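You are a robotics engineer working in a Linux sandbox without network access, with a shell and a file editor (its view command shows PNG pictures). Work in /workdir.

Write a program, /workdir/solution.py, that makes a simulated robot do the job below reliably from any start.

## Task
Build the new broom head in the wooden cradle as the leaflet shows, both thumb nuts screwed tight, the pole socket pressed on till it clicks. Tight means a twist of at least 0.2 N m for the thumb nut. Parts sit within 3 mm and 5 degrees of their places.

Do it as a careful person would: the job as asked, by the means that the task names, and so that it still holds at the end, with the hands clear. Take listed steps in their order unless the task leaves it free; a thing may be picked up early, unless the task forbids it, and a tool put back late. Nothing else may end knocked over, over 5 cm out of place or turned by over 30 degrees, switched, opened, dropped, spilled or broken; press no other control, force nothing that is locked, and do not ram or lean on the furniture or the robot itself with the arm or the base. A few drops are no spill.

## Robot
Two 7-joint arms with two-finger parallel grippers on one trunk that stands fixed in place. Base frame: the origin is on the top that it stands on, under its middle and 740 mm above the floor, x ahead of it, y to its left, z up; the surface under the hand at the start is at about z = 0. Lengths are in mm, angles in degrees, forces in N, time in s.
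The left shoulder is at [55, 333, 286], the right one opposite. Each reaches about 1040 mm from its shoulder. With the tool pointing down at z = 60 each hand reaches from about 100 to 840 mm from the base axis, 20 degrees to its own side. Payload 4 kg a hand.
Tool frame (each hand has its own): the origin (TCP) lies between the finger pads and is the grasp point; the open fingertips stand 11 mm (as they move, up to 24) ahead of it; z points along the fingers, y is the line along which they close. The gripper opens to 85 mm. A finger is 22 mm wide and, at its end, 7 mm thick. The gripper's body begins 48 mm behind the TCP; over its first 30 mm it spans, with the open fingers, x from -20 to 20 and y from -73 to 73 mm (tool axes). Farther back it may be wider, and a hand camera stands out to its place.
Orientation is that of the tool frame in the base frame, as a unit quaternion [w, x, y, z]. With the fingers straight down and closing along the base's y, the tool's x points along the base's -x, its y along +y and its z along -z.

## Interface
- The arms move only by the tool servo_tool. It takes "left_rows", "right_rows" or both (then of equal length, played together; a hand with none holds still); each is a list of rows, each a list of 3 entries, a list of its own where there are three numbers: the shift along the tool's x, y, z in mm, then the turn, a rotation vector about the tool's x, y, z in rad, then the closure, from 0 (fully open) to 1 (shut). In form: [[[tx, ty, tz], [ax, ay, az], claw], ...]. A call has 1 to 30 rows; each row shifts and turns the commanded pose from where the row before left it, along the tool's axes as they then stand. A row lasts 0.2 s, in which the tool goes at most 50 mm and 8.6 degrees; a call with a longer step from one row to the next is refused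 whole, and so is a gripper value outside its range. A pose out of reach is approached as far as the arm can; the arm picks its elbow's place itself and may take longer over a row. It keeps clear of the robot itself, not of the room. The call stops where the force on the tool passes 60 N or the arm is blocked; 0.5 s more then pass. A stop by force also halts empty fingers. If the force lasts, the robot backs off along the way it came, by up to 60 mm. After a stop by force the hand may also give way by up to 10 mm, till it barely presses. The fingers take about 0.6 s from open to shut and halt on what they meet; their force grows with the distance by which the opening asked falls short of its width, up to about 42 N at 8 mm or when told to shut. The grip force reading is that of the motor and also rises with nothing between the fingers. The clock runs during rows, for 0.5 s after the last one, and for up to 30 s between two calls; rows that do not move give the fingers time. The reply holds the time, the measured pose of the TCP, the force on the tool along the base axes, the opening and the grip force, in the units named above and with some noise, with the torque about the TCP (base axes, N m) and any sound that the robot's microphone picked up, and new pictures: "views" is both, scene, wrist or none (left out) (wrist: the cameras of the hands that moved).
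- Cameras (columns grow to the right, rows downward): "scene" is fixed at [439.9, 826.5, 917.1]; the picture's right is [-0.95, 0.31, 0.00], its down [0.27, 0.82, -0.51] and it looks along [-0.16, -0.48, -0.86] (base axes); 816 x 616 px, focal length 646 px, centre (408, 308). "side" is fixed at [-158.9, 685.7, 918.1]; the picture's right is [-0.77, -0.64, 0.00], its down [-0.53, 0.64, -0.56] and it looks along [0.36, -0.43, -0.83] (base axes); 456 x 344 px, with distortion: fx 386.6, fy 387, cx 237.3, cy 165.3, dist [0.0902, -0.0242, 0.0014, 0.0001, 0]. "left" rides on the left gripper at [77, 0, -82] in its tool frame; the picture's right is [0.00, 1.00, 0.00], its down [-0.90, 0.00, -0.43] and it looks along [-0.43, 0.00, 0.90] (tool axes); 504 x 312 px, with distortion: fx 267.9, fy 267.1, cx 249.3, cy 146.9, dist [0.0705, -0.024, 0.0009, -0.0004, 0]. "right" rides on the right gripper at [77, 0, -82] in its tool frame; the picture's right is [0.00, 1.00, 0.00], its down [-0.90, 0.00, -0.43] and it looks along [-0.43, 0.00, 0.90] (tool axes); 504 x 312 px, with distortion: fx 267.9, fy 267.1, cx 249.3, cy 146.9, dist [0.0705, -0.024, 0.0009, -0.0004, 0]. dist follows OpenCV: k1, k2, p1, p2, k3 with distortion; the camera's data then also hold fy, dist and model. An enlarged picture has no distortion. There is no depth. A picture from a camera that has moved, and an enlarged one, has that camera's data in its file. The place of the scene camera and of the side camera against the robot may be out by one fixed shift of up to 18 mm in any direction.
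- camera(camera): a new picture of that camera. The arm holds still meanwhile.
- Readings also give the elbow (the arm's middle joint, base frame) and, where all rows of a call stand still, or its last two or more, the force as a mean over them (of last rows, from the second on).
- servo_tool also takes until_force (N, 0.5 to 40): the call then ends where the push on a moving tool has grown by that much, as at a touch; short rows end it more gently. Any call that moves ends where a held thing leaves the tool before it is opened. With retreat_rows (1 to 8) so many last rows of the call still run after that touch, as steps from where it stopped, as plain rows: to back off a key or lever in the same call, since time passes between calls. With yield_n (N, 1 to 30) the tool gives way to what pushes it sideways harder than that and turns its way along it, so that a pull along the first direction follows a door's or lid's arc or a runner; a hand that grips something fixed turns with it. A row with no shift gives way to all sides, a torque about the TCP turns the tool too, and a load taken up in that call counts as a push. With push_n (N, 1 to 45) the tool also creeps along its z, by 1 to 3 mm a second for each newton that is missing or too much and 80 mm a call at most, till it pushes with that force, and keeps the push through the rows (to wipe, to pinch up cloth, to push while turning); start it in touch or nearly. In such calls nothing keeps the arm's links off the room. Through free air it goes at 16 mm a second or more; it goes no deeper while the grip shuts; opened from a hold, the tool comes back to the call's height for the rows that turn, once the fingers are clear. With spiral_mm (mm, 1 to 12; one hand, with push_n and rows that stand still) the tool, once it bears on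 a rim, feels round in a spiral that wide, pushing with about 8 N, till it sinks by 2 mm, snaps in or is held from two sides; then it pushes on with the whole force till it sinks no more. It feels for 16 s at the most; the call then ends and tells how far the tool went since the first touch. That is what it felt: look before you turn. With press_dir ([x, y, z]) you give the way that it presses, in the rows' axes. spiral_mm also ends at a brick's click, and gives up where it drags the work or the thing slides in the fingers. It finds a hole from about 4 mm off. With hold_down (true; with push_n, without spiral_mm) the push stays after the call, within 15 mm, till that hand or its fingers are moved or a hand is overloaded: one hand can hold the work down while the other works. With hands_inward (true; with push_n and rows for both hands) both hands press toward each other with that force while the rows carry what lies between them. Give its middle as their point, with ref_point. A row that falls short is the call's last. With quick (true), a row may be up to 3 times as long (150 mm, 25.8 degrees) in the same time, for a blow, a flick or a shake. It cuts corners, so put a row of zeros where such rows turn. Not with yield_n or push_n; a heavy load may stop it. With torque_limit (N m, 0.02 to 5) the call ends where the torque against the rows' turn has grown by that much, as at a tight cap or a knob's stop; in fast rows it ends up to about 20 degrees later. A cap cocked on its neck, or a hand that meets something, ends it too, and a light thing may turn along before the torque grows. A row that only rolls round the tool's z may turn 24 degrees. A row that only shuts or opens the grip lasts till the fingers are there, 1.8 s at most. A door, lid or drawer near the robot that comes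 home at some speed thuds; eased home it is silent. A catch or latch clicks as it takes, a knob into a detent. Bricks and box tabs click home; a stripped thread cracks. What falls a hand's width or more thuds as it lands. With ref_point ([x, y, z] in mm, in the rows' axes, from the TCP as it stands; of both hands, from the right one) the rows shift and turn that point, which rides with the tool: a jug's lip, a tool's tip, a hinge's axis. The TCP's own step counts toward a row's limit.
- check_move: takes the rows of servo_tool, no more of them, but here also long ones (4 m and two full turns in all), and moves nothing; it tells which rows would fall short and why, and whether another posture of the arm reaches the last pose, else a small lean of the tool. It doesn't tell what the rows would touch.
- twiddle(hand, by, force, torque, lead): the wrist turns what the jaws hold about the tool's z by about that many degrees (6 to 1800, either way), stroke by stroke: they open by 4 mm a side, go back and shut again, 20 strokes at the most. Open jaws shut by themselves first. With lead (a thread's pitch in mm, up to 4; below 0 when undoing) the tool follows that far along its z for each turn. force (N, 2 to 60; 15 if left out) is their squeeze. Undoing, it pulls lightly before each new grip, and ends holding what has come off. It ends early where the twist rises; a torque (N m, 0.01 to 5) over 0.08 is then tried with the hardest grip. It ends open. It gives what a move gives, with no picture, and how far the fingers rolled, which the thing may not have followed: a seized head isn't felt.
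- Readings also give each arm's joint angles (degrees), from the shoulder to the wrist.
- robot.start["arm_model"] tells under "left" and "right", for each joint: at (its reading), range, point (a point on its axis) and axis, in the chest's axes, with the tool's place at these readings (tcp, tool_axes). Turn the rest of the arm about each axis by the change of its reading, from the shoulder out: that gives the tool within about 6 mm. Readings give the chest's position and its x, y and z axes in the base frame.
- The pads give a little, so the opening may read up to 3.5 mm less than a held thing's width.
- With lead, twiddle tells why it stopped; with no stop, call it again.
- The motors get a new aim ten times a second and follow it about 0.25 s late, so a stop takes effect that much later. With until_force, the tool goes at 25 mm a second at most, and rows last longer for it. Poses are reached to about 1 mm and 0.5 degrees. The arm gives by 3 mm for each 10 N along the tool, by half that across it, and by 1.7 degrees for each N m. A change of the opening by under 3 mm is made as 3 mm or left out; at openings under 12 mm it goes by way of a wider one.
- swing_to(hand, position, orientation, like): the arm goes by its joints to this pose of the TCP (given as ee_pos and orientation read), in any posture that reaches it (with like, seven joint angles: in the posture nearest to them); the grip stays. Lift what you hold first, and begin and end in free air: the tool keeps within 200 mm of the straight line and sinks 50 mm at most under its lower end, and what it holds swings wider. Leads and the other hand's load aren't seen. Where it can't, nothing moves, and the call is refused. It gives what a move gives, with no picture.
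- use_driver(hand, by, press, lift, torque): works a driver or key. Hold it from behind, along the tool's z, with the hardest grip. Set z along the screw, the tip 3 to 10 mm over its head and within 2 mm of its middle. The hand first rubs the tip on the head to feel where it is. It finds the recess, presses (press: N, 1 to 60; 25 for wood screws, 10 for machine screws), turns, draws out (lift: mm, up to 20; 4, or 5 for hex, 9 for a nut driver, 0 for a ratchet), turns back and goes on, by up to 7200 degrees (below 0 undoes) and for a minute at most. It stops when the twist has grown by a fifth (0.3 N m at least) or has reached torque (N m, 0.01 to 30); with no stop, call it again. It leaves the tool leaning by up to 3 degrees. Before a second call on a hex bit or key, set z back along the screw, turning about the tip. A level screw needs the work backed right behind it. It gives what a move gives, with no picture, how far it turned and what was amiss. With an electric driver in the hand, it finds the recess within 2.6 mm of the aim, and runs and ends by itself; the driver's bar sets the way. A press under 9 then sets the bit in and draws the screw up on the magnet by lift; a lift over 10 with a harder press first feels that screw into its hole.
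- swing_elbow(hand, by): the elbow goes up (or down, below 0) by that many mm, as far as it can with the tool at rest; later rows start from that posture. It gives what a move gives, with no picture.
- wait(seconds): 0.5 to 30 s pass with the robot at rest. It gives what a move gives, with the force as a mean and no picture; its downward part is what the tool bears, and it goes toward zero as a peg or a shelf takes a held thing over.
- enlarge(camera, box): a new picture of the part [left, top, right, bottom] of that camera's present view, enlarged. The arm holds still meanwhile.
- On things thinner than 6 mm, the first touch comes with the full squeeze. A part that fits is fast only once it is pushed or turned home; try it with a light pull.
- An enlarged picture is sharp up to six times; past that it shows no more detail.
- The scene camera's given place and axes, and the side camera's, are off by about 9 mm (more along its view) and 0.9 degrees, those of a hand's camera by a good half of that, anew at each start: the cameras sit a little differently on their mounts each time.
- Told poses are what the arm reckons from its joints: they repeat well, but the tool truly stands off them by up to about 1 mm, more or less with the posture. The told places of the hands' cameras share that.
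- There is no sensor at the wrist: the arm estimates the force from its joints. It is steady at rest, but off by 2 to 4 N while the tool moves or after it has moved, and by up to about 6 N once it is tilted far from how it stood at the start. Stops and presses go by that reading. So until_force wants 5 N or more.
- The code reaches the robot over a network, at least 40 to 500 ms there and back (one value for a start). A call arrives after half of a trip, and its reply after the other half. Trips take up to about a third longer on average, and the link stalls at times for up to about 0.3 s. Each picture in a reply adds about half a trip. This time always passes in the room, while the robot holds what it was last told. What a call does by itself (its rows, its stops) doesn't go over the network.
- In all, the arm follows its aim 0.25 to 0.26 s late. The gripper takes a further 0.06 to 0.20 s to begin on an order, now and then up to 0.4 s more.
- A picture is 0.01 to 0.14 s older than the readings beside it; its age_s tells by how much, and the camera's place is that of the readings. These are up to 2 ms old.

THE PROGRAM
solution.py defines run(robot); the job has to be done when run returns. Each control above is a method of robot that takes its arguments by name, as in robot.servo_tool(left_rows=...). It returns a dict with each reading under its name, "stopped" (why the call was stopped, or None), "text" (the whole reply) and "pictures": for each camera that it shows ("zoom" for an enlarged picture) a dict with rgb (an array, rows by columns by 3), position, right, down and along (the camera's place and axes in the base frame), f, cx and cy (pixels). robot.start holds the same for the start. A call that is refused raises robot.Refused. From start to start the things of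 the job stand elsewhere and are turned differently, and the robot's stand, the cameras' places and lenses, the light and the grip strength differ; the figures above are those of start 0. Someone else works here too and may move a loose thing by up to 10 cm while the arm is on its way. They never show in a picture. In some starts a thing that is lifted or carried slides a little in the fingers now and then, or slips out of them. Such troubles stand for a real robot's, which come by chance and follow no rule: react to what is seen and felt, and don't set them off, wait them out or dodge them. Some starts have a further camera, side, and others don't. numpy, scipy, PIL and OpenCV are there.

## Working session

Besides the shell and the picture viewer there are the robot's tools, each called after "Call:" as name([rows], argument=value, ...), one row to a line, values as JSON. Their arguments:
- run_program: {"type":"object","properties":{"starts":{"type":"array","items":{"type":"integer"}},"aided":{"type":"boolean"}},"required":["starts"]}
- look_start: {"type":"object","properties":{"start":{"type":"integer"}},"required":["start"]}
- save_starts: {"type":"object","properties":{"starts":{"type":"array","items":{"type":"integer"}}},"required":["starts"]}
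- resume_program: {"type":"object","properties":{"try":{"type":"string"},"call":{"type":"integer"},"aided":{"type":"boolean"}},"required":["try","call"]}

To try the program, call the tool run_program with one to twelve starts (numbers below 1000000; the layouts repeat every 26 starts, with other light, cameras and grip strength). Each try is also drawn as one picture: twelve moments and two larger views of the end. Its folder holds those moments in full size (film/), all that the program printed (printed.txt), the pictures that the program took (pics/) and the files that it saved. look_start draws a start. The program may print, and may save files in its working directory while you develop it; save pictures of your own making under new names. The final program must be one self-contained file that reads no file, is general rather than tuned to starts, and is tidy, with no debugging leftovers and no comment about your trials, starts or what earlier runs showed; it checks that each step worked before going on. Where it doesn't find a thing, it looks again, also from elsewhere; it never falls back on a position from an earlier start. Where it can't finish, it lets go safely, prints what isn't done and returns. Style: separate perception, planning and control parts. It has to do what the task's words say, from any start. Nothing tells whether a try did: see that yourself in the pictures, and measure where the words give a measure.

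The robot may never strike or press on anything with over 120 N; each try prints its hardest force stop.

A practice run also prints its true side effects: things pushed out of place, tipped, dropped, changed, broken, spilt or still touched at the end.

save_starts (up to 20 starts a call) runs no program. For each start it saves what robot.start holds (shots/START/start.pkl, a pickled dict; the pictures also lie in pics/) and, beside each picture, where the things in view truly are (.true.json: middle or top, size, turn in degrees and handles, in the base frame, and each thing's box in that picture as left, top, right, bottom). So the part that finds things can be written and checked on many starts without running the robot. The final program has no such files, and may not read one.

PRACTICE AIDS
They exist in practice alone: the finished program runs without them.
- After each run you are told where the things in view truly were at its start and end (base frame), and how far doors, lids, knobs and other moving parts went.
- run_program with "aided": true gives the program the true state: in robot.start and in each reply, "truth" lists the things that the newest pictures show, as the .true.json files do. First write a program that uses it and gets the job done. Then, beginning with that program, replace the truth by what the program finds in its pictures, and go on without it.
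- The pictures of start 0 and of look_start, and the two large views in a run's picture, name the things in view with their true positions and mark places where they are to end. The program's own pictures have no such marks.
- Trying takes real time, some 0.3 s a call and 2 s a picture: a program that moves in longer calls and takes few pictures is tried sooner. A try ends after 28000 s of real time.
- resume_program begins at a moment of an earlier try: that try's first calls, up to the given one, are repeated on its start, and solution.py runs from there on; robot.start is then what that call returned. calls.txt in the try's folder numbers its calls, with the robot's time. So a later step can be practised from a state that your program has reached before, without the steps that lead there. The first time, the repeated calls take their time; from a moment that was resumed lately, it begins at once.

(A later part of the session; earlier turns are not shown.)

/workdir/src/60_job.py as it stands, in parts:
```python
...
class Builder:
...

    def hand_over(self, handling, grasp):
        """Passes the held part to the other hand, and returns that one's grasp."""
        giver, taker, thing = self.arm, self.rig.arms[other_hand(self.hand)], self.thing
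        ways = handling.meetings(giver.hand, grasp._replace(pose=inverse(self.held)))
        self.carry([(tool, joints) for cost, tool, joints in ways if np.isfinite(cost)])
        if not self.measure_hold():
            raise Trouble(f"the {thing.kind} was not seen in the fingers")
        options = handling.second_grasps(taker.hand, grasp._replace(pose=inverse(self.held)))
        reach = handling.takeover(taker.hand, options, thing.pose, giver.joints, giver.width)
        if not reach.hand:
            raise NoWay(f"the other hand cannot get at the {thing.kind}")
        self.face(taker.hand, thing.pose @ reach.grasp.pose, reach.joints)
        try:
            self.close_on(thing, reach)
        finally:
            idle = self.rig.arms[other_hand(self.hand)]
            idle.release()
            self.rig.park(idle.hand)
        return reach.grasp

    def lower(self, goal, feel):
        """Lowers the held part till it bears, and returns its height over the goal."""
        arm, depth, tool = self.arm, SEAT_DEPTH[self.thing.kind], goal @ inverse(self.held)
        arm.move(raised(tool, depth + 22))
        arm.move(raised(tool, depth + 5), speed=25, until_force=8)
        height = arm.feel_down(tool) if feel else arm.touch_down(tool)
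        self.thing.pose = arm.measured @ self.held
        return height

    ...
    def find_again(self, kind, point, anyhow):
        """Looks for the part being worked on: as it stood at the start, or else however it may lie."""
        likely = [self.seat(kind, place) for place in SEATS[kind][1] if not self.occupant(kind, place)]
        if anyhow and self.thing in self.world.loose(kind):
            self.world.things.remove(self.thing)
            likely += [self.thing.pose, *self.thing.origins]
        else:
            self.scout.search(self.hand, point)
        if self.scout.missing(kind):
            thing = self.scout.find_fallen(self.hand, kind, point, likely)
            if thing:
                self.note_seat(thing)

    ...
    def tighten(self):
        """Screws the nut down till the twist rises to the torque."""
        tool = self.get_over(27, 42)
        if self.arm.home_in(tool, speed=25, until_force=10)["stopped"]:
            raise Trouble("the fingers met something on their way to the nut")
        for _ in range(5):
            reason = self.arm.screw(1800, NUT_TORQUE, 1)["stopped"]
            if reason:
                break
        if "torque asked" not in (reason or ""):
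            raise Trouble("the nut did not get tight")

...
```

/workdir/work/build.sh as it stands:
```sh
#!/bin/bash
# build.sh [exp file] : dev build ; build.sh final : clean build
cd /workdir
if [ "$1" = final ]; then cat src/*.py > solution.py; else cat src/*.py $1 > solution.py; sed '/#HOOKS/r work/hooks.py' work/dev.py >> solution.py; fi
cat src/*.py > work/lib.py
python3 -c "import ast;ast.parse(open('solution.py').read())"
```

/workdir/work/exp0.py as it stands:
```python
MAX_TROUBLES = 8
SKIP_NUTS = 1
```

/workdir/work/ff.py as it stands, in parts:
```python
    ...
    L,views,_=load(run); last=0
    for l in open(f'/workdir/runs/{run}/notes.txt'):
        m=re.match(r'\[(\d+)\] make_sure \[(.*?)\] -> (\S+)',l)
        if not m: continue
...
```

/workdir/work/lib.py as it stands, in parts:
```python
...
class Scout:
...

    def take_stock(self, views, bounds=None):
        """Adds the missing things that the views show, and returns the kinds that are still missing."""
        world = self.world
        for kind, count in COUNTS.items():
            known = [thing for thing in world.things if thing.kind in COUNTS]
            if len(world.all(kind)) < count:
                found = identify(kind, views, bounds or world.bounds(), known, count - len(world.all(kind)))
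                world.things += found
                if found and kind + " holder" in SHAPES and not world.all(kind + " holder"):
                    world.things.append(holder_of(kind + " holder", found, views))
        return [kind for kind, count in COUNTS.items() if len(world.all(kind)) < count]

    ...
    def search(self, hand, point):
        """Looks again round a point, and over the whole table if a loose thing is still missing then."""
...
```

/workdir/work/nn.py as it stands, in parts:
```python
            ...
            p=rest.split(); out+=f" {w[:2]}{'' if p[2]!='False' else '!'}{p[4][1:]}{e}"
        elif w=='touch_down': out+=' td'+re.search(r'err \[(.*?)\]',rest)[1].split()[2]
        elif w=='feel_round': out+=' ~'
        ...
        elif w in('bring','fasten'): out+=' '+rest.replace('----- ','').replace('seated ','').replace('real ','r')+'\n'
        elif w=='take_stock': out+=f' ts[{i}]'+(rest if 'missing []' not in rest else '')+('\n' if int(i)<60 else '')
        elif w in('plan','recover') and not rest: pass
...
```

Call:
run_program(starts=[43,70,97,112,133,160], aided=true)

```text
start 43: the program ran to its end; ended at 610 s after 373 calls; force stops 0; side effects: none; picture: runs/028_start43/film.png
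truly, at the start (base frame, mm): slotted frame middle [417.0, 179.0, 25.0], turned -94.0 degrees; bristle block middle [173.0, 562.0, 50.0], turned -82.0 degrees; bristle block middle [228.0, 570.0, 50.0], turned -82.0 degrees; bristle block middle [187.0, 463.0, 50.0], turned -82.0 degrees; bristle block middle [242.0, 471.0, 50.0], turned -82.0 degrees; squeegee strip middle [391.0, 552.0, 50.0], turned -80.0 degrees; head cover middle [103.0, -136.0, 23.0], turned 13.0 degrees; thumb nut middle [268.0, -53.0, 8.0], turned 18.0 degrees; thumb nut middle [399.0, 17.0, 8.0], turned 152.0 degrees; pole socket middle [115.0, 75.0, 15.0], turned -47.0 degrees; strip holder middle [390.0, 552.0, 15.0], turned -80.0 degrees; bristle holder middle [208.0, 516.0, 18.0], turned -82.0 degrees; leaflet middle [595.0, 286.0, 133.0], turned -88.0 degrees
truly, at the end (base frame, mm): slotted frame middle [301.0, 209.0, 99.0], turned -90.0 degrees; bristle block middle [285.0, 163.0, 64.0], turned 90.0 degrees; bristle block middle [318.0, 163.0, 64.0], turned 90.0 degrees; bristle block middle [285.0, 255.0, 64.0], turned 90.0 degrees; bristle block middle [318.0, 255.0, 64.0], turned -90.0 degrees; squeegee strip middle [301.0, 209.0, 64.0], turned -90.0 degrees; head cover middle [301.0, 208.0, 109.0], turned -90.0 degrees; thumb nut middle [301.0, 107.0, 126.0], turned 16.0 degrees; thumb nut middle [301.0, 311.0, 126.0], turned -178.0 degrees; pole socket middle [301.0, 208.0, 145.0], turned -121.0 degrees
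The broom head is built.

start 70: the program ran to its end; ended at 650 s after 382 calls; force stops 0; side effects: none; picture: runs/028_start70/film.png
truly, at the start (base frame, mm): slotted frame middle [428.0, -29.0, 25.0], turned -102.0 degrees; bristle block middle [286.0, 284.0, 50.0], turned -100.0 degrees; bristle block middle [341.0, 275.0, 50.0], turned -100.0 degrees; bristle block middle [269.0, 186.0, 50.0], turned -100.0 degrees; bristle block middle [324.0, 176.0, 50.0], turned -100.0 degrees; squeegee strip middle [493.0, 232.0, 50.0], turned -63.0 degrees; head cover middle [359.0, -417.0, 23.0], turned 13.0 degrees; thumb nut middle [166.0, -8.0, 8.0], turned -16.0 degrees; thumb nut middle [158.0, -390.0, 8.0], turned 32.0 degrees; pole socket middle [420.0, -296.0, 15.0], turned 151.0 degrees; leaflet middle [624.0, -154.0, 133.0], turned -89.0 degrees; strip holder middle [492.0, 231.0, 15.0], turned -63.0 degrees; bristle holder middle [305.0, 230.0, 18.0], turned -100.0 degrees; refill carton middle [660.0, -530.0, 60.0], turned -96.0 degrees
truly, at the end (base frame, mm): slotted frame middle [299.0, -91.0, 99.0], turned -90.0 degrees; bristle block middle [283.0, -45.0, 64.0], turned -90.0 degrees; bristle block middle [316.0, -45.0, 64.0], turned 90.0 degrees; bristle block middle [283.0, -137.0, 64.0], turned -90.0 degrees; bristle block middle [316.0, -137.0, 64.0], turned -90.0 degrees; squeegee strip middle [299.0, -91.0, 64.0], turned -90.0 degrees; head cover middle [299.0, -91.0, 109.0], turned 90.0 degrees; thumb nut middle [299.0, -193.0, 126.0], turned -15.0 degrees; thumb nut middle [299.0, 11.0, 126.0], turned 3.0 degrees; pole socket middle [299.0, -91.0, 145.0], turned 17.0 degrees
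The broom head is built.

start 97: the program ran to its end; ended at 803 s after 386 calls; force stops 0; side effects: none; picture: runs/028_start97/film.png
truly, at the start (base frame, mm): slotted frame middle [375.0, -56.0, 25.0], turned -103.0 degrees; bristle block middle [237.0, 333.0, 50.0], turned -119.0 degrees; bristle block middle [286.0, 306.0, 50.0], turned -119.0 degrees; bristle block middle [189.0, 245.0, 50.0], turned -119.0 degrees; bristle block middle [238.0, 218.0, 50.0], turned -119.0 degrees; squeegee strip middle [388.0, 245.0, 50.0], turned -88.0 degrees; head cover middle [251.0, -339.0, 23.0], turned 174.0 degrees; thumb nut middle [65.0, -66.0, 8.0], turned 132.0 degrees; thumb nut middle [392.0, -246.0, 8.0], turned 83.0 degrees; pole socket middle [297.0, -221.0, 14.0], turned -146.0 degrees; strip holder middle [386.0, 245.0, 15.0], turned -88.0 degrees; leaflet middle [566.0, -37.0, 133.0], turned -93.0 degrees; bristle holder middle [238.0, 276.0, 18.0], turned -119.0 degrees
truly, at the end (base frame, mm): slotted frame middle [250.0, -39.0, 99.0], turned -90.0 degrees; bristle block middle [234.0, 7.0, 64.0], turned -90.0 degrees; bristle block middle [234.0, -85.0, 64.0], turned 90.0 degrees; bristle block middle [267.0, 6.0, 64.0], turned -90.0 degrees; bristle block middle [267.0, -85.0, 64.0], turned -90.0 degrees; squeegee strip middle [250.0, -39.0, 64.0], turned -90.0 degrees; head cover middle [251.0, -40.0, 109.0], turned 90.0 degrees; thumb nut middle [250.0, 63.0, 126.0], turned 133.0 degrees; thumb nut middle [250.0, -141.0, 126.0], turned 82.0 degrees; pole socket middle [251.0, -40.0, 145.0], turned 15.0 degrees
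The broom head is built.

start 112: the program ran to its end; ended at 1064 s after 519 calls; force stops 0; side effects: none; picture: runs/028_start112/film.png
truly, at the start (base frame, mm): slotted frame middle [428.0, 258.0, 25.0], turned 64.0 degrees; bristle block middle [176.0, 472.0, 50.0], turned -101.0 degrees; bristle block middle [231.0, 461.0, 50.0], turned -101.0 degrees; bristle block middle [156.0, 374.0, 50.0], turned -101.0 degrees; bristle block middle [211.0, 363.0, 50.0], turned -101.0 degrees; squeegee strip middle [324.0, 572.0, 50.0], turned -91.0 degrees; head cover middle [150.0, 79.0, 23.0], turned -67.0 degrees; thumb nut middle [417.0, 105.0, 8.0], turned -128.0 degrees; thumb nut middle [291.0, 11.0, 8.0], turned -88.0 degrees; pole socket middle [223.0, -134.0, 15.0], turned -132.0 degrees; strip holder middle [323.0, 572.0, 15.0], turned -91.0 degrees; bristle holder middle [194.0, 418.0, 18.0], turned -101.0 degrees; leaflet middle [624.0, 210.0, 133.0], turned -90.0 degrees
truly, at the end (base frame, mm): slotted frame middle [301.0, 210.0, 99.0], turned 90.0 degrees; bristle block middle [284.0, 164.0, 64.0], turned 90.0 degrees; bristle block middle [317.0, 165.0, 64.0], turned -90.0 degrees; bristle block middle [284.0, 257.0, 64.0], turned -90.0 degrees; bristle block middle [317.0, 257.0, 64.0], turned -90.0 degrees; squeegee strip middle [301.0, 211.0, 64.0], turned -90.0 degrees; head cover middle [301.0, 211.0, 109.0], turned -90.0 degrees; thumb nut middle [301.0, 108.0, 126.0], turned -128.0 degrees; thumb nut middle [300.0, 312.0, 126.0], turned -74.0 degrees; pole socket middle [301.0, 211.0, 145.0], turned 39.0 degrees
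The broom head is built.

start 133: the program ran to its end; ended at 820 s after 438 calls; force stops 0; side effects: none; picture: runs/028_start133/film.png
truly, at the start (base frame, mm): slotted frame middle [424.0, -114.0, 25.0], turned -117.0 degrees; bristle block middle [279.0, 275.0, 50.0], turned -95.0 degrees; bristle block middle [335.0, 269.0, 50.0], turned -95.0 degrees; bristle block middle [270.0, 175.0, 50.0], turned -95.0 degrees; bristle block middle [326.0, 170.0, 50.0], turned -95.0 degrees; squeegee strip middle [434.0, 190.0, 50.0], turned -90.0 degrees; head cover middle [240.0, -370.0, 23.0], turned -81.0 degrees; thumb nut middle [373.0, -558.0, 8.0], turned 110.0 degrees; thumb nut middle [571.0, -350.0, 8.0], turned -178.0 degrees; pole socket middle [362.0, -336.0, 15.0], turned -150.0 degrees; leaflet middle [625.0, -70.0, 133.0], turned -89.0 degrees; strip holder middle [433.0, 190.0, 15.0], turned -90.0 degrees; refill carton middle [660.0, -530.0, 60.0], turned -96.0 degrees; bristle holder middle [303.0, 222.0, 18.0], turned -95.0 degrees
truly, at the end (base frame, mm): slotted frame middle [300.0, -90.0, 99.0], turned 90.0 degrees; bristle block middle [316.0, -137.0, 64.0], turned -91.0 degrees; bristle block middle [284.0, -44.0, 64.0], turned -90.0 degrees; bristle block middle [317.0, -44.0, 64.0], turned -90.0 degrees; bristle block middle [284.0, -136.0, 64.0], turned -90.0 degrees; squeegee strip middle [300.0, -90.0, 64.0], turned -90.0 degrees; head cover middle [301.0, -90.0, 109.0], turned -91.0 degrees; thumb nut middle [299.0, -192.0, 126.0], turned 169.0 degrees; thumb nut middle [301.0, 12.0, 126.0], turned -88.0 degrees; pole socket middle [301.0, -90.0, 145.0], turned 20.0 degrees
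The broom head is built.

start 160: the program ran to its end; ended at 704 s after 388 calls; force stops 0; side effects: none; picture: runs/028_start160/film.png
truly, at the start (base frame, mm): slotted frame middle [238.0, -13.0, 25.0], turned -149.0 degrees; bristle block middle [194.0, 626.0, 50.0], turned -115.0 degrees; bristle block middle [245.0, 602.0, 50.0], turned -115.0 degrees; bristle block middle [152.0, 536.0, 50.0], turned -115.0 degrees; bristle block middle [203.0, 512.0, 50.0], turned -115.0 degrees; squeegee strip middle [356.0, 556.0, 50.0], turned -102.0 degrees; head cover middle [362.0, -198.0, 23.0], turned -178.0 degrees; thumb nut middle [508.0, -25.0, 8.0], turned -67.0 degrees; thumb nut middle [420.0, 181.0, 8.0], turned -28.0 degrees; pole socket middle [356.0, 156.0, 15.0], turned -116.0 degrees; bristle holder middle [199.0, 569.0, 18.0], turned -115.0 degrees; strip holder middle [355.0, 556.0, 15.0], turned -102.0 degrees; leaflet middle [563.0, 313.0, 133.0], turned -91.0 degrees; refill carton middle [610.0, -180.0, 60.0], turned -96.0 degrees
truly, at the end (base frame, mm): slotted frame middle [250.0, 259.0, 99.0], turned -90.0 degrees; bristle block middle [267.0, 213.0, 64.0], turned 90.0 degrees; bristle block middle [267.0, 305.0, 64.0], turned 90.0 degrees; bristle block middle [234.0, 212.0, 64.0], turned 90.0 degrees; bristle block middle [234.0, 305.0, 64.0], turned 90.0 degrees; squeegee strip middle [250.0, 259.0, 64.0], turned 90.0 degrees; head cover middle [251.0, 258.0, 109.0], turned -90.0 degrees; thumb nut middle [250.0, 157.0, 126.0], turned -37.0 degrees; thumb nut middle [250.0, 361.0, 126.0], turned -26.0 degrees; pole socket middle [251.0, 258.0, 145.0], turned 39.0 degrees
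The broom head is built.
```

```bash
cd /workdir && python3 work/nn.py 028_start43 028_start70 028_start97 028_start112 028_start133 028_start160 | cut -c1-330
```

```text
== 028_start43
 ts[15]
 ts[43]
 in.76e0.6 in.77e0.5 pick[53]l0 td5.3 ~ td-0.6 ex.85e0.6 True h 0.0 r223
 in.75e0.4 in.83e0.6 pick[79]l0 li.74e0.5 td0.7 ex.84e0.5 True h 0.0 r277
 in.84e0.3 in.83e0.4 pick[107]l0 li.71e0.5 td12.3 ~ td0.5 ex.85e0.6 True h 0.0 r347
 in.76e0.4 in.76e0.2 pick[136]l15 li.75e0.5 td12.3 ~ td0.4 ex.89e0.5 True h 0.0 r420
 in.74e0.3 in.79e0.4 pick[166]l15 li.81e0.8 td12.3 ~ td0.4 ex.76e0.1 True h 0.0 r488
 in.75e0.2 in.77e0.2 pick[196]l15 li.79e0.7 td11.7 ~ td0.2 ex.84e0.4 True h 0.0 r603
 in.76e0.4 in!.16E[-51.4,32.9,0.3] in!.31E[-60.4,38.9,0.3] [220]bring TROUBLE the cover is not where it was letgo ex.77e0.7 ts[234] in.80e0.3 in.78e0.5 pick[245]l15 li.75e0.5 td-0.2 ex.73e0.3 True h 0.0 r711
 in.83e0.3 in.69e0.5 pick[273]l0 li.83e0.6 td0.3 ex.77e0.1 True h 0.4 r773
 in.81e0.3 in.75e0.5 pick[299]l15 li.84e0.5 td0.7 ex.77e0.4 True h 0.6 r818
 te.81e0.4 in.67e0.5 in.51e0.4 pick[334]l60 li.70e0.3 td0.5 ex.80e0.5 True h 0.4 r897
 td-0.4 {[356]    592s/932 servo l [301.2, 207.5, 198.6] w 0.0 j7 3.7 F[-5.7, 6.1, 46.3] M[-0.22, 0.83, 0.2] {'push_n': 45}  heard: snap} ex.79e0.4 None h 0.4
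 ex.80e0.7 letgo
== 028_start70
 ts[15]missing ['carton'] le0.16 cr0.43 fr0.34 co0.33 st0.27 st0.00 bl0.21 bl0.18 bl0.16 bl0.15 bl0.00 so0.34 nu0.53 nu0.21
 ts[29]
 ts[55]
 in.80e0.5 in.80e0.5 pick[65]l0 td0.2 ex.84e0.4 True h 0.0 r240
 in.80e0.5 in.82e0.2 pick[88]l0 li.75e0.6 td0.7 ex.85e1.0 True h 0.0 r296
 in.81e0.2 in.81e0.4 pick[116]l0 li.73e0.6 td0.7 ex.77e0.8 True h 0.0 r353
 in.81e0.3 in.86e0.5 pick[144]l15 li.77e0.6 td0.5 ex.70e0.6 True h 0.0 r414
 in.86e0.6 in.83e0.6 pick[173]l0 li.78e0.6 td0.7 ex.76e1.0 True h 0.0 r483
 in.82e0.6 in.86e0.8 pick[201]l15 li.81e0.9 td0.7 ex.74e0.9 True h 0.0 r540
 in.80e0.6 in.74e0.4 pick[229]r0 li.00e0.9 td0.2 ex.72e0.2 True h 0.0 r611
 in.85e0.8 in.81e0.8 pick[257]r0 li.77e1.5 td0.7 ex.76e0.3 True h 0.7 r684
 in.78e0.6 in.65e0.7 pick[286]l15 li.86e0.6 td0.5 ex.77e0.3 True h 0.9 r746
 te.80e0.7 {[310] plan table right 2.3 w30 1s} in.74e0.4 in.81e0.6 pick[322]r12 td-0.6 False h inf r809
 in.70e1.4 in.73e1.4 pick[344]l32 li.79e0.4 td-3.7 ex.80e0.4 True h 3.6 r884
 td-0.8 {[366]    626s/907 servo l [299.0, -91.2, 198.8] w 0.0 j7 -0.4 F[0.0, 4.7, 24.8] M[0.32, 0.4, -0.16] {'push_n': 25}  heard: snap} ex.79e0.2 None h 0.4
 ex.74e0.5 letgo
== 028_start97
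 ts[14]
 ts[41]
 in.81e1.0 in.79e0.7 pick[51]l0 td-0.1 ex.88e0.9 True h 0.0 r230
 in.81e0.7 in.78e0.2 pick[75]l0 li.69e1.1 td0.6 ex.92e0.3 True h 0.0 r296
 in.84e1.0 in.85e1.4 pick[106]r0 li.77e0.8 td0.5 ex.75e1.2 True h 0.0 r371
 in.79e0.4 in.82e0.3 pick[135]l15 li.79e0.5 td0.5 ex.83e0.9 True h 0.0 r442
 in.83e1.2 in.83e1.2 pick[165]r0 li.77e0.9 td0.3 ex.70e0.9 True h 0.0 r520
 in.84e0.8 in.86e0.9 pick[193]r15 li.88e1.1 td12.1 ~ td0.2 ex.73e0.9 True h 0.0 r647
 in.77e0.7 in.77e1.5 pick[224]l0 li.00E[2.1,-1.2,0.5] td36.7 ~ td26.2 ~ td2.7 ~ td-1.1 ex.74e0.7 True h 0.0 r862
 in.82e0.2 in.74e0.4 pick[257]l0 li.69E[2.6,0.2,0.5] td5.6 ~ td0.6 ex.74e1.1 True h 1.0 r955
 in.81e0.9 in.75e0.8 pick[286]l15 li.58E[2.1,1.0,0.5] td5.7 ~ td0.5 ex.75e0.5 True h 1.5 r1096
 te.91e1.0 {[312] plan table right 4.5 w30 1s} in.85e1.0 in.82e1.0 pick[325]r30 td0.2 False h inf r1165
 in.76e0.8 in.77e0.8 pick[347]l32 li.73e0.6 td0.3 ex.79e0.5 True h 0.6 r1246
 td-0.6 {[369]    775s/1289 servo l [250.8, -39.6, 198.7] w 0.0 j7 -3.3 F[-2.2, 7.3, 44.2] M[0.55, 0.14, 0.17] {'push_n': 45}  heard: snap} ex.81e0.9 None h 0.4
 ex.78e0.9 letgo
== 028_start112
 ts[15]
 ts[45]
 in.83e0.5 in.80e0.7 pick[55]l0 td2.2 ex.87e0.9 True h 0.0 r235
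 in.74e0.9 in.77e1.2 pick[79]l0 li.70e1.0 td0.6 ex.86e0.9 True h 0.0 r303
 in.79e0.2 in.76e0.4 pick[107]l15 li.78e1.2 td12.7 ~ td0.3 ex.80e0.7 True h 0.0 r387
 in.78e0.2 in.76e0.2 pick[138]l15 li.80e0.5 td12.4 ~ td0.5 ex.76e0.9 True h 0.0 r476
 in.82e0.4 in.87e0.4 pick[171]r15 li.79e0.5 td11.2 ~ td0.6 ex.76e0.4 True h 0.0 r580
 in.75e0.7 in.72e0.7 pick[205]l30 li.74e0.8 td11.9 ~ td0. ex.84e0.5 True h 0.0 r665
 in.74e0.9 in.77e1.1 pick[236]r0 li.00e0.8 td0.2 ex.74e0.6 True h 0.0 r744
 in.85e0.3 in.79e0.4 pick[266]r0 li.85e0.8 td0.4 ex.76e0.5 True h 1.0 r825
 in.81e0.8 in.75e0.9 pick[294]r15 {[296]    619s/857 swing r [453.5, 96.0, 204.0] w 0.0 j7 -87.7 F[-2.3, 4.0, -2.1] M[-0.28, -0.36, -0.03]  stopped (right hand): the held thing left the tool; the commanded pose is now the measured one heard: thud} [296]bring TROUBLE the part slipped out of the fingers letgo ex.71e0.7 {[321] make
 {[404] plan seat left 10.8 w26.8 0s} in.73e0.4 in.74e0.5 pick[419]l45 li.76e0.5 td0.3 ex.78e0.4 True h 0.8 r1274
 te.83e0.4 {[442] plan table left 0.0 w30 0s} in.70e0.7 in.70e0.3 pick[457]l0 td-0.1 False h inf r1335
 in.61e0.4 in.60e0.4 pick[477]l45 {[477]    REFUSED swing_to {'position': array([ 412.4, -223.8,  118. ]), 'like': array([ 47.5,  40.9, -10. , 101.3, -70.2,   1.4,   5.2])} it found no way there; nothing moved} li.77e0.5 td-4. ex.83e0.5 True h 4.3 r1425
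 td-0.4 {[500]    1038s/1448 servo l [301.6, 210.9, 198.6] w 0.0 j7 3.4 F[-1.8, 2.3, 24.4] M[0.06, 0.16, -0.18] {'push_n': 25}  heard: snap} ex.79e0.2 None h 0.3
 ex.79e0.4 letgo
== 028_start133
 ts[15]
 ts[41]
 in.81e0.9 in.79e0.5 pick[51]l0 td-0.2 ex.84e0.3 True h 0.0 r211
 in.78e0.3 in.82e0.6 pick[74]l0 li.71e0.6 td0.8 ex.87e1.0 True h 0.0 r269
 in.81e0.2 in.81e0.2 pick[102]l0 li.83e0.6 td0.4 ex.77e0.3 True h 0.0 r328
 in.81e0.4 in.87e0.8 pick[130]l15 li.73e0.7 td79. ~ td76.8 ~ td76.8 wa.67e0.8 li.84e0.6 td12.5 ~ td0.5 ex.79e1.0 True h 0.0 r556
 in.86e0.7 in.82e0.7 pick[178]l0 li.82e0.6 td8. ~ td7.7 wa.66E[0.7,2.2,0.5] ex.72e0.6 True h 0.0 r674
 in.82e1.0 in.85e1.1 pick[215]l15 li.71e0.6 td12.2 ~ td0.8 ex.79e0.5 True h 0.0 r789
 in.70e0.5 in.63e0.6 pick[244]l15 li.00e1.9 td36.4 ~ td-0.9 ex.73e0.6 True h 0.0 r943
 in.85e0.1 in.73e0.4 pick[275]r0 {[276]    570s/980 swing r [458.8, -232.7, 135.4] w 0.0 j7 -86.6 F[-0.7, -1.2, 0.4] M[0.18, -0.11, 0.07]  stopped (right hand): the held thing left the tool; the commanded pose is now the measured one} [276]bring TROUBLE the part slipped out of the fingers letgo ex.75e0.6 {[300] make_sure [ 380.2
 {[327] plan seat right 11.9 w26.8 1s} in.69e0.5 in.74e0.5 pick[341]r45 {[341]    REFUSED swing_to {'position': array([ 518.2, -478.7,   93.6]), 'like': array([-15.1,  30.3,  -4.1, 119. ,  49.1,  15.4, -24.2])} it found no way there; nothing moved} li.86e0.6 td0.5 ex.77e0.8 True h 1.3 r1170
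 te.71e0.7 {[364] plan table right 0.9 w30 1s} in.64e0.4 in.71e0.4 pick[376]r15 td-0.2 False h inf r1216
 in.67e1.4 in.71e0.6 pick[398]l32 li.75e0.4 td-0.1 ex.78e0.9 True h 0.4 r1293
 td0.1 {[420]    795s/1316 servo l [300.2, -91.5, 199.1] w 0.0 j7 -0.6 F[-4.5, 8.2, 25.7] M[0.2, -0.18, -0.02] {'push_n': 25}  heard: snap} ex.77e0.8 None h 0.6
 ex.74e1.0 letgo
== 028_start160
 ts[16]
 ts[44]
 in.81e0.5 in.81e0.5 pick[57]r0 td0.3 ex.87e0.9 True h 0.0 r234
 in.80e1.9 in.83e1.8 pick[84]l15 li.77e1.1 td0.3 ex.80e1.7 True h 0.0 r303
 in.80e1.4 in.76e1.2 pick[112]l0 li.70e0.5 td0.6 ex.68e0.6 True h 0.0 r359
 in.68e0.7 in.69e0.7 pick[140]l15 li.70e0.6 td12.3 ~ td0.1 ex.84e0.8 True h 0.0 r468
 in.68e1.2 in.73e1.1 pick[170]l15 li.67e0.9 td12.5 ~ td0.1 ex.69e0.4 True h 0.0 r537
 in.73e0.4 in.72e0.8 pick[200]l30 li.76e1.1 td12.4 ~ td0.2 ex.84e0.9 True h 0.0 r610
 in.81e1.1 in.77e1.4 pick[229]r0 li.00e1.1 td0.4 ex.74e1.2 True h 0.0 r684
 in.81e0.7 in.74e0.5 pick[258]r0 li.77e0.5 td0.5 ex.76e0.7 True h 0.9 r748
 in.86e1.4 in.83e1.5 pick[286]r15 li.77e1.0 td0.5 ex.78e1.0 True h 1.5 r808
 te.84e1.3 {[311] plan table right 1.0 w30 0s} in.59e0.6 in.74e0.9 pick[326]r15 td-0.6 False h inf r885
 in.58e1.2 in.58e0.9 pick[349]l45 li.75e0.9 td-1.2 ex.84e0.6 True h 2.5 r962
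 td-0.4 {[371]    682s/989 servo l [251.8, 257.3, 198.8] w 0.0 j7 10.1 F[-2.8, 1.0, 24.7] M[0.64, 0.4, 0.18] {'push_n': 25}  heard: snap} ex.75e0.4 None h 0.3
 ex.69e0.5 letgo
```

```bash
cd /workdir && cat > work/na.py <<'E'
"""anomalies only: na.py RUNPREFIX"""
import sys, glob, re
for pre in sys.argv[1:]:
  for d in sorted(glob.glob(f'/workdir/runs/{pre}*')):
    try: L = open(d + '/notes.txt').read().split('\n')
    except FileNotFoundError: print('==', d, 'no notes'); continue
    print('==', d.split('/')[-1], open(d + '/printed.txt').read().strip()[:200])
    out = []
    for l in L:
        n = (re.match(r'\[(\d+)\]', l) or [0, '?'])[1]
        if 'TROUBLE' in l:
            if ' bring ' in l or ' fasten ' in l or ' recover ' in l: out.append(f'{n}:T ' + l.split('TROUBLE')[1][:70])
        elif 'REFUSED' in l: out.append(f'{n}:ref')
        elif 'EXC' in l or 'Error' in l: out.append(l[:300])
        elif 'make_sure' in l or 'find_fallen' in l or 'hand_over' in l or 'reseat' in l: out.append(re.sub(r'\s+', ' ', l)[:130])
        elif 'take_stock' in l and 'missing []' not in l: out.append(f'{n}:' + re.search(r'missing \[.*?\]', l)[0])
        elif ' plan ' in l and not re.search(r'plan table \w+ [\d.]+ w30', l): out.append(l[:60])
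        elif ' watch ' in l: out.append(f'{n}:wa ' + ' '.join(l.split()[2:7]))
        elif ' fasten ' in l: out.append(f'{n}:f' + l.split(' h ')[-1])
        elif 'heard' in l and 'snap' not in l: out.append(f'{n}:' + l[l.index('heard'):][:40])
        elif 'stopped' in l and 'torque asked' not in l and 'left the tool' not in l: out.append(f'{n}:' + l[l.index('stopped'):][:90])
        elif 'touch_down' in l:
            z = float(re.search(r'err \[(.*?)\]', l)[1].split()[2])
            if z > 14: out.append(f'{n}:td{z:.0f}')
        elif re.search(r' (inspect|examine|tell_ends) ', l):
            s = float(re.search(r'sup ([\d.]+)', l)[1])
            if s < 0.58: out.append(f'{n}:' + ' '.join(l.split()[1:3]) + f' {s}')
    print('  ', ' | '.join(out))
E
python3 work/na.py 028; printf 'MAX_TROUBLES = 8\n' > work/exp0.py; work/build.sh work/exp0.py
```

```text
== 028_start112 The broom head is built.
   [45] plan  | [68] plan  | [95] plan  | [95] plan  | [95] plan  | [95] plan  | [125] plan  | [125] plan  | [125] plan  | [156] plan  | [156] plan  | [190] plan  | [223] plan  | [253] plan  | [253] plan  | [282] plan  | 296:heard: thud | 296:T  the part slipped out of the fingers | [321] make_sure [295.3 308.3 124.3] -> None | [327] make_sure [365.4 157.2 11.4] -> 0.57 [363.5 154.5 7.6] TRUE-EST [-0.5 -0.5 6.4] tilt 90/180 | [327] find_fallen nut True | [327] plan table left 21.2 w26.8 10s | 330:inspect nut 0.57 | 333:inspect nut 0.53 | 340:ref | 342:T  the part slipped out of the fingers | [365] make_sure [291. 43.9 14.1] -> 0.86 [290.4 43.5 13.2] TRUE-EST [-0.4 -0.5 -0.2] tilt 90/90 | [365] find_fallen nut True | [365] plan table left 6.5 w26.8 2s | [404] make_sure [ 359.9 -200.2 13.4] -> 0.86 [ 359.4 -200.5 13.8] TRUE-EST [-0.4 0.5 0.2] tilt 90/90 | [404] find_fallen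 nut True | [404] plan seat left 10.8 w26.8 0s | [464] plan  | 477:ref | 510:f0.3
== 028_start133 The broom head is built.
   [41] plan  | [63] plan  | [90] plan  | [90] plan  | [90] plan  | [90] plan  | [118] plan  | [118] plan  | [118] plan  | 136:td79 | 138:td77 | 140:td77 | 147:wa block l True sup 0.67 | [166] plan  | [166] plan  | 192:wa block l True sup 0.66 | [203] plan  | [233] plan  | 250:td36 | [261] plan  | [261] plan  | 276:T  the part slipped out of the fingers | [300] make_sure [ 380.2 -233.6 14. ] -> 0.80 [ 380.8 -233.6 13.7] TRUE-EST [ 0.2 -0.4 0.3] tilt 90/90 | [300] find_fallen nut True | [300] plan  | [300] plan seat right 11.9 w26.8 0s | [327] plan seat right 11.9 w26.8 1s | 341:ref | [383] plan  | 430:f0.6
== 028_start160 The broom head is built.
   [44] plan  | [71] plan  | [100] plan  | [100] plan  | [100] plan  | [100] plan  | [127] plan  | [127] plan  | [127] plan  | [158] plan  | [158] plan  | [188] plan  | [218] plan  | [246] plan  | [246] plan  | [274] plan  | [334] plan  | 381:f0.3
== 028_start43 The broom head is built.
   [43] plan  | [68] plan  | [95] plan  | [95] plan  | [95] plan  | [95] plan  | [124] plan  | [124] plan  | [124] plan  | [154] plan  | [154] plan  | [184] plan  | [214] plan  | 218:inspect cover 0.16 | 220:inspect cover 0.31 | 220:T  the cover is not where it was | [234] plan  | [261] plan  | [261] plan  | [287] plan  | [321] plan  | 328:inspect socket 0.51 | 366:f0.4
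== 028_start70 The broom head is built.
   15:missing ['carton'] | [55] plan  | [77] plan  | [104] plan  | [104] plan  | [104] plan  | [104] plan  | [132] plan  | [132] plan  | [132] plan  | [161] plan  | [161] plan  | [189] plan  | [217] plan  | [245] plan  | [245] plan  | [272] plan  | [329] plan  | 376:f0.4
== 028_start97 The broom head is built.
   [41] plan  | [64] plan  | [91] plan  | [91] plan  | [91] plan  | [91] plan  | [122] plan  | [122] plan  | [122] plan  | [150] plan  | [150] plan  | [181] plan  | [211] plan  | 230:td37 | 232:td26 | [245] plan  | [245] plan  | [274] plan  | [332] plan  | 379:f0.4
```

Call:
run_program(starts=[260,261,262,265,266,267,269,270,271,272,273,274], aided=true)

```text
start 260: the simulator could not run this start; take another

start 261: the program ran to its end; ended at 1276 s after 461 calls; force stops 1, the hardest at 60 N; side effects: none; picture: runs/029_start261/film.png
truly, at the start (base frame, mm): slotted frame middle [438.0, -201.0, 25.0], turned -78.0 degrees; bristle block middle [180.0, 268.0, 50.0], turned -100.0 degrees; bristle block middle [235.0, 258.0, 50.0], turned -100.0 degrees; bristle block middle [163.0, 169.0, 50.0], turned -100.0 degrees; bristle block middle [218.0, 160.0, 50.0], turned -100.0 degrees; squeegee strip middle [487.0, 134.0, 50.0], turned -91.0 degrees; head cover middle [246.0, -511.0, 23.0], turned -85.0 degrees; thumb nut middle [424.0, -487.0, 8.0], turned 66.0 degrees; thumb nut middle [184.0, -137.0, 8.0], turned -57.0 degrees; pole socket middle [500.0, -380.0, 15.0], turned 31.0 degrees; leaflet middle [624.0, -90.0, 133.0], turned -90.0 degrees; strip holder middle [486.0, 134.0, 15.0], turned -91.0 degrees
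truly, at the end (base frame, mm): slotted frame middle [301.0, -90.0, 99.0], turned -90.0 degrees; bristle block middle [284.0, -44.0, 64.0], turned -90.0 degrees; bristle block middle [317.0, -136.0, 64.0], turned -90.0 degrees; bristle block middle [318.0, -44.0, 64.0], turned -90.0 degrees; bristle block middle [285.0, -136.0, 64.0], turned -90.0 degrees; squeegee strip middle [301.0, -89.0, 64.0], turned -90.0 degrees; head cover middle [302.0, -90.0, 109.0], turned -90.0 degrees; thumb nut middle [301.0, -192.0, 120.0], turned 100.0 degrees; thumb nut middle [301.0, 12.0, 120.0], turned -107.0 degrees; pole socket middle [302.0, -90.0, 145.0], turned 20.0 degrees
The broom head is built.

start 262: the program ran to its end; ended at 1058 s after 408 calls; force stops 0; side effects: none; picture: runs/029_start262/film.png
truly, at the start (base frame, mm): slotted frame middle [399.0, 386.0, 25.0], turned -94.0 degrees; bristle block middle [201.0, 627.0, 50.0], turned -83.0 degrees; bristle block middle [257.0, 634.0, 50.0], turned -83.0 degrees; bristle block middle [214.0, 528.0, 50.0], turned -83.0 degrees; bristle block middle [269.0, 535.0, 50.0], turned -83.0 degrees; squeegee strip middle [352.0, 682.0, 50.0], turned -85.0 degrees; head cover middle [234.0, 47.0, 23.0], turned 3.0 degrees; thumb nut middle [385.0, 228.0, 8.0], turned 76.0 degrees; thumb nut middle [183.0, 141.0, 8.0], turned 31.0 degrees; pole socket middle [398.0, 161.0, 15.0], turned 78.0 degrees; leaflet middle [611.0, 228.0, 133.0], turned -92.0 degrees; refill carton middle [660.0, -130.0, 60.0], turned -96.0 degrees; bristle holder middle [235.0, 581.0, 18.0], turned -83.0 degrees; strip holder middle [351.0, 682.0, 15.0], turned -85.0 degrees
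truly, at the end (base frame, mm): slotted frame middle [300.0, 311.0, 99.0], turned -90.0 degrees; bristle block middle [284.0, 264.0, 64.0], turned -90.0 degrees; bristle block middle [317.0, 265.0, 64.0], turned -90.0 degrees; bristle block middle [283.0, 356.0, 64.0], turned -90.0 degrees; bristle block middle [316.0, 357.0, 64.0], turned -89.0 degrees; squeegee strip middle [300.0, 310.0, 64.0], turned -89.0 degrees; head cover middle [299.0, 311.0, 109.0], turned 90.0 degrees; thumb nut middle [299.0, 413.0, 120.0], turned 105.0 degrees; thumb nut middle [301.0, 209.0, 120.0], turned -24.0 degrees; pole socket middle [299.0, 311.0, 145.0], turned -58.0 degrees
The broom head is built.

start 265: the simulator could not run this start; take another

start 266: the program ran to its end; ended at 1043 s after 383 calls; force stops 0; side effects: none; picture: runs/029_start266/film.png
truly, at the start (base frame, mm): slotted frame middle [452.0, -128.0, 25.0], turned -86.0 degrees; bristle block middle [222.0, 224.0, 50.0], turned -86.0 degrees; bristle block middle [278.0, 229.0, 50.0], turned -86.0 degrees; bristle block middle [229.0, 125.0, 50.0], turned -86.0 degrees; bristle block middle [285.0, 129.0, 50.0], turned -86.0 degrees; squeegee strip middle [459.0, 198.0, 50.0], turned -103.0 degrees; head cover middle [196.0, -311.0, 23.0], turned -80.0 degrees; thumb nut middle [571.0, -385.0, 8.0], turned -155.0 degrees; thumb nut middle [422.0, -501.0, 8.0], turned 42.0 degrees; pole socket middle [343.0, -318.0, 15.0], turned -63.0 degrees; refill carton middle [660.0, -530.0, 60.0], turned -96.0 degrees; leaflet middle [624.0, -90.0, 133.0], turned -90.0 degrees; strip holder middle [458.0, 198.0, 15.0], turned -103.0 degrees
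truly, at the end (base frame, mm): slotted frame middle [301.0, -90.0, 99.0], turned -90.0 degrees; bristle block middle [285.0, -44.0, 64.0], turned -89.0 degrees; bristle block middle [318.0, -44.0, 64.0], turned -90.0 degrees; bristle block middle [285.0, -136.0, 64.0], turned -90.0 degrees; bristle block middle [318.0, -136.0, 64.0], turned -90.0 degrees; squeegee strip middle [301.0, -90.0, 64.0], turned 90.0 degrees; head cover middle [302.0, -90.0, 109.0], turned -90.0 degrees; thumb nut middle [301.0, 12.0, 120.0], turned -68.0 degrees; thumb nut middle [301.0, -192.0, 120.0], turned 107.0 degrees; pole socket middle [302.0, -90.0, 145.0], turned 150.0 degrees
The broom head is built.

start 267: the simulator could not run this start; take another

start 269: the simulator could not run this start; take another

start 270: the program ran to its end; ended at 1097 s after 390 calls; force stops 0; side effects: none; picture: runs/029_start270/film.png
truly, at the start (base frame, mm): slotted frame middle [423.0, 206.0, 25.0], turned 84.0 degrees; bristle block middle [303.0, 538.0, 50.0], turned -100.0 degrees; bristle block middle [358.0, 529.0, 50.0], turned -100.0 degrees; bristle block middle [286.0, 440.0, 50.0], turned -100.0 degrees; bristle block middle [341.0, 430.0, 50.0], turned -100.0 degrees; squeegee strip middle [431.0, 503.0, 50.0], turned -91.0 degrees; head cover middle [123.0, -77.0, 23.0], turned 90.0 degrees; thumb nut middle [315.0, -231.0, 8.0], turned 34.0 degrees; thumb nut middle [440.0, -7.0, 8.0], turned 46.0 degrees; pole socket middle [524.0, -136.0, 15.0], turned 69.0 degrees; strip holder middle [430.0, 503.0, 15.0], turned -91.0 degrees; bristle holder middle [322.0, 484.0, 18.0], turned -100.0 degrees; leaflet middle [588.0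, 235.0, 133.0], turned -87.0 degrees
truly, at the end (base frame, mm): slotted frame middle [301.0, 211.0, 99.0], turned 90.0 degrees; bristle block middle [285.0, 165.0, 64.0], turned 90.0 degrees; bristle block middle [318.0, 257.0, 64.0], turned -90.0 degrees; bristle block middle [285.0, 257.0, 64.0], turned 90.0 degrees; bristle block middle [318.0, 165.0, 64.0], turned -90.0 degrees; squeegee strip middle [301.0, 211.0, 64.0], turned -90.0 degrees; head cover middle [301.0, 211.0, 109.0], turned 90.0 degrees; thumb nut middle [301.0, 109.0, 120.0], turned 10.0 degrees; thumb nut middle [301.0, 313.0, 120.0], turned 19.0 degrees; pole socket middle [301.0, 211.0, 145.0], turned -119.0 degrees
The broom head is built.

start 271: the program ran to its end; ended at 1327 s after 418 calls; force stops 0; side effects: none; picture: runs/029_start271/film.png
truly, at the start (base frame, mm): slotted frame middle [441.0, -93.0, 25.0], turned -86.0 degrees; bristle block middle [289.0, 304.0, 50.0], turned -104.0 degrees; bristle block middle [344.0, 290.0, 50.0], turned -104.0 degrees; bristle block middle [265.0, 207.0, 50.0], turned -104.0 degrees; bristle block middle [320.0, 193.0, 50.0], turned -104.0 degrees; squeegee strip middle [451.0, 233.0, 50.0], turned -107.0 degrees; head cover middle [402.0, -376.0, 23.0], turned 1.0 degrees; thumb nut middle [433.0, -266.0, 8.0], turned 58.0 degrees; thumb nut middle [211.0, -62.0, 8.0], turned -132.0 degrees; pole socket middle [118.0, -240.0, 15.0], turned 80.0 degrees; strip holder middle [450.0, 233.0, 15.0], turned -107.0 degrees; leaflet middle [627.0, -67.0, 133.0], turned -89.0 degrees; bristle holder middle [304.0, 249.0, 18.0], turned -104.0 degrees; refill carton middle [660.0, -530.0, 60.0], turned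 -96.0 degrees
truly, at the end (base frame, mm): slotted frame middle [301.0, -89.0, 99.0], turned -90.0 degrees; bristle block middle [285.0, -43.0, 64.0], turned 90.0 degrees; bristle block middle [318.0, -43.0, 64.0], turned -90.0 degrees; bristle block middle [285.0, -135.0, 64.0], turned -90.0 degrees; bristle block middle [318.0, -135.0, 64.0], turned -90.0 degrees; squeegee strip middle [302.0, -89.0, 64.0], turned -90.0 degrees; head cover middle [302.0, -89.0, 109.0], turned 90.0 degrees; thumb nut middle [301.0, -191.0, 120.0], turned 101.0 degrees; thumb nut middle [301.0, 13.0, 120.0], turned -133.0 degrees; pole socket middle [302.0, -89.0, 145.0], turned 30.0 degrees
The broom head is built.

start 272: the simulator could not run this start; take another

start 273: the program ran to its end; ended at 1180 s after 431 calls; force stops 0; side effects: none; picture: runs/029_start273/film.png
truly, at the start (base frame, mm): slotted frame middle [438.0, -44.0, 25.0], turned -82.0 degrees; bristle block middle [121.0, 177.0, 50.0], turned -52.0 degrees; bristle block middle [164.0, 212.0, 50.0], turned -52.0 degrees; bristle block middle [183.0, 98.0, 50.0], turned -52.0 degrees; bristle block middle [227.0, 133.0, 50.0], turned -52.0 degrees; squeegee strip middle [379.0, 215.0, 50.0], turned -101.0 degrees; head cover middle [216.0, -466.0, 23.0], turned -170.0 degrees; thumb nut middle [210.0, -278.0, 8.0], turned 25.0 degrees; thumb nut middle [401.0, -349.0, 8.0], turned -93.0 degrees; pole socket middle [289.0, -377.0, 15.0], turned 163.0 degrees; leaflet middle [612.0, -41.0, 133.0], turned -86.0 degrees; strip holder middle [378.0, 215.0, 15.0], turned -101.0 degrees
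truly, at the end (base frame, mm): slotted frame middle [301.0, -90.0, 99.0], turned -90.0 degrees; bristle block middle [285.0, -44.0, 64.0], turned -90.0 degrees; bristle block middle [318.0, -44.0, 64.0], turned -90.0 degrees; bristle block middle [318.0, -136.0, 64.0], turned -90.0 degrees; bristle block middle [285.0, -136.0, 64.0], turned -90.0 degrees; squeegee strip middle [301.0, -89.0, 64.0], turned 90.0 degrees; head cover middle [302.0, -89.0, 108.0], turned -90.0 degrees; thumb nut middle [301.0, 12.0, 120.0], turned 54.0 degrees; thumb nut middle [301.0, -192.0, 120.0], turned -94.0 degrees; pole socket middle [302.0, -89.0, 145.0], turned 38.0 degrees
The broom head is built.

start 274: the simulator could not run this start; take another
```

```bash
cd /workdir; ls runs | grep 029; df -h /workdir | tail -1; du -sh runs; free -m; sed -i "s/elif ' plan ' in l and not/elif re.search(r' plan \\\\w', l) and not/" work/na.py; python3 work/na.py 029
```

```text
029_start260
029_start261
029_start262
029_start265
029_start266
029_start267
029_start269
029_start270
029_start271
029_start272
029_start273
029_start274
/dev/vda        252G  5.6G   76G   7% /
3.7G	runs
               total        used        free      shared  buff/cache   available
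Mem:            3984         346        3465          13         400        3638
Swap:              0           0           0
== 029_start260 
   
== 029_start261 The broom head is built.
   284:f0.2 | 301:heard: thud | 301:T  the part slipped out of the fingers | [328] make_sure [220.8 -40.2 11.3] -> 0.79 [220.8 -40.3 12.3] TRUE-EST [ 0.2 0.3 -0.3] tilt 45/45 | [328] find_fallen nut True | [328] plan seat left 10.0 w26.8 1s | 378:f0.6 | 444:stopped in row 3 (left hand): the force on the tool passed its limit at 60 N (the readings | 454:f0.4
== 029_start262 The broom head is built.
   283:f0.4 | 291:inspect nut 0.07 | 294:inspect nut 0.06 | 294:T  the nut is not where it was | 350:f0.5 | 361:inspect socket 0.54 | 401:f0.6
== 029_start265 
   
== 029_start266 The broom head is built.
   224:td37 | 281:f1.5 | 326:f0.2 | 335:inspect socket 0.57 | 376:f0.8
== 029_start267 
   
== 029_start269 
   
== 029_start270 The broom head is built.
   230:td37 | 285:f0.7 | 329:f0.6 | 383:f0.6
== 029_start271 The broom head is built.
   228:td37 | 245:inspect nut 0.16 | 248:inspect nut 0.09 | 248:T  the nut is not where it was | 305:f0.6 | 353:f0.6 | 411:f0.4
== 029_start272 
   
== 029_start273 The broom head is built.
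   213:inspect cover 0.22 | 216:inspect cover 0.27 | 216:T  the cover is not where it was | 300:f0.3 | 348:f0.1 | 424:f0.0
== 029_start274 
   
```

```bash
cd /workdir && for s in 260 265 267 269 272 274; do echo == $s; ls runs/029_start$s | tr '\n' ' '; wc -l runs/029_start$s/notes.txt; tail -n 2 runs/029_start$s/notes.txt | cut -c1-200; done; ls -la runs/029_start261; sed -n '/\[43[5-9]\]/,$p' runs/029_start261/notes.txt | cut -c1-330; sed -n 438,450p runs/029_start261/calls.txt | cut -c1-200; dmesg 2>/dev/null | tail -5
```

```text
== 260
notes.txt pics printed.txt solution.py 1 runs/029_start260/notes.txt
[15] take_stock missing [] le0.22 ca0.20 cr0.46 fr0.28 co0.28 st0.38 st0.00 bl0.26 bl0.25 bl0.21 bl0.16 bl0.00 so0.32 nu0.32 nu0.31
== 265
notes.txt pics printed.txt solution.py 1 runs/029_start265/notes.txt
[14] take_stock missing [] le0.17 ca0.16 cr0.32 fr0.24 co0.36 st0.14 st0.00 bl0.20 bl0.19 bl0.12 bl0.11 bl0.00 so0.26 nu0.24 nu0.21
== 267
notes.txt pics printed.txt solution.py 1 runs/029_start267/notes.txt
[14] take_stock missing [] le0.16 ca0.18 cr0.39 fr0.29 co0.30 st0.34 st0.00 bl0.42 bl0.36 bl0.33 bl0.31 bl0.00 so0.33 nu0.27 nu0.26
== 269
notes.txt pics printed.txt solution.py 1 runs/029_start269/notes.txt
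[16] take_stock missing [] le0.23 ca0.17 cr0.41 fr0.39 co0.26 st0.20 st0.00 bl0.33 bl0.26 bl0.26 bl0.25 bl0.00 so0.36 nu0.43 nu0.38
== 272
notes.txt pics printed.txt solution.py 1 runs/029_start272/notes.txt
[16] take_stock missing [] le0.23 ca0.21 cr0.42 fr0.34 co0.33 st0.34 st0.00 bl0.36 bl0.30 bl0.25 bl0.21 bl0.00 so0.30 nu0.37 nu0.23
== 274
notes.txt pics printed.txt solution.py 1 runs/029_start274/notes.txt
[16] take_stock missing [] le0.16 ca0.25 cr0.60 fr0.47 co0.43 st0.23 st0.00 bl0.36 bl0.36 bl0.28 bl0.26 bl0.00 so0.39 nu0.56 nu0.45
total 75112
drwxr-xr-x  4 agent agent     4096 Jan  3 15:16 .
drwxr-xr-x 65 agent agent     4096 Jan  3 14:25 ..
-rw-r--r--  1 agent agent     9763 Jan  1  1970 calls.txt
drwxr-xr-x  2 agent agent     4096 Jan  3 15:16 film
-rw-r--r--  1 agent agent  1101434 Jan  1  1970 film.png
-rw-r--r--  1 agent agent 75625160 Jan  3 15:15 log.pkl
-rw-r--r--  1 agent agent    10757 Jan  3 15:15 notes.txt
drwxr-xr-x  2 agent agent    12288 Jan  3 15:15 pics
-rw-r--r--  1 agent agent       25 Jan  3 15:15 printed.txt
-rw-r--r--  1 agent agent   128891 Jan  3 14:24 solution.py
[437] examine socket l True sup 0.75 mid [302.1 -89.1 154.9] moved [-0.4  0.1 -0.1  0.5  0.6  0. ] TRUE-EST [-0.1  0.1  0.1]
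[437] bring ----- seated True h 0.4 real 2996
[442] touch_down err [-0.1 -0.6 -0.2] F [1.5, -0.9, 3.1]
[444]    1247s/3029 servo l [302.2, -89.6, 199.1] w 0.0 j7 0.3 F[0.0, -1.2, 1.1] M[0.17, 0.1, 0.09] {'push_n': 45} stopped in row 3 (left hand): the force on the tool passed its limit at 60 N (the readings are from after the stop); the commanded pose is now the measured one heard: snap
[454] examine socket l True sup 0.77 mid [302.1 -89.6 145.2] moved [ 0.8 -0.8 -9.7 -0.8 -0.3  0. ] TRUE-EST [-0.1 -0.4 -0.2]
[454] fasten ----- None h 0.4
[459] examine cover l True sup 0.80 mid [302.  -89.3 108.9] moved [-0.7  0.5  0.2 -0.1 -0.  -0. ] TRUE-EST [-0.  -0.7  0.1]
[459] let_go 1
438 1234.3 s swing_to
439 1236.7 s servo_tool
440 1238.0 s servo_tool
441 1239.3 s servo_tool
442 1242.4 s servo_tool
443 1245.6 s servo_tool
444 1247.0 s servo_tool
445 1248.5 s servo_tool
446 1249.9 s servo_tool
447 1251.4 s servo_tool
448 1253.3 s servo_tool
449 1256.3 s swing_to
450 1256.7 s camera
```

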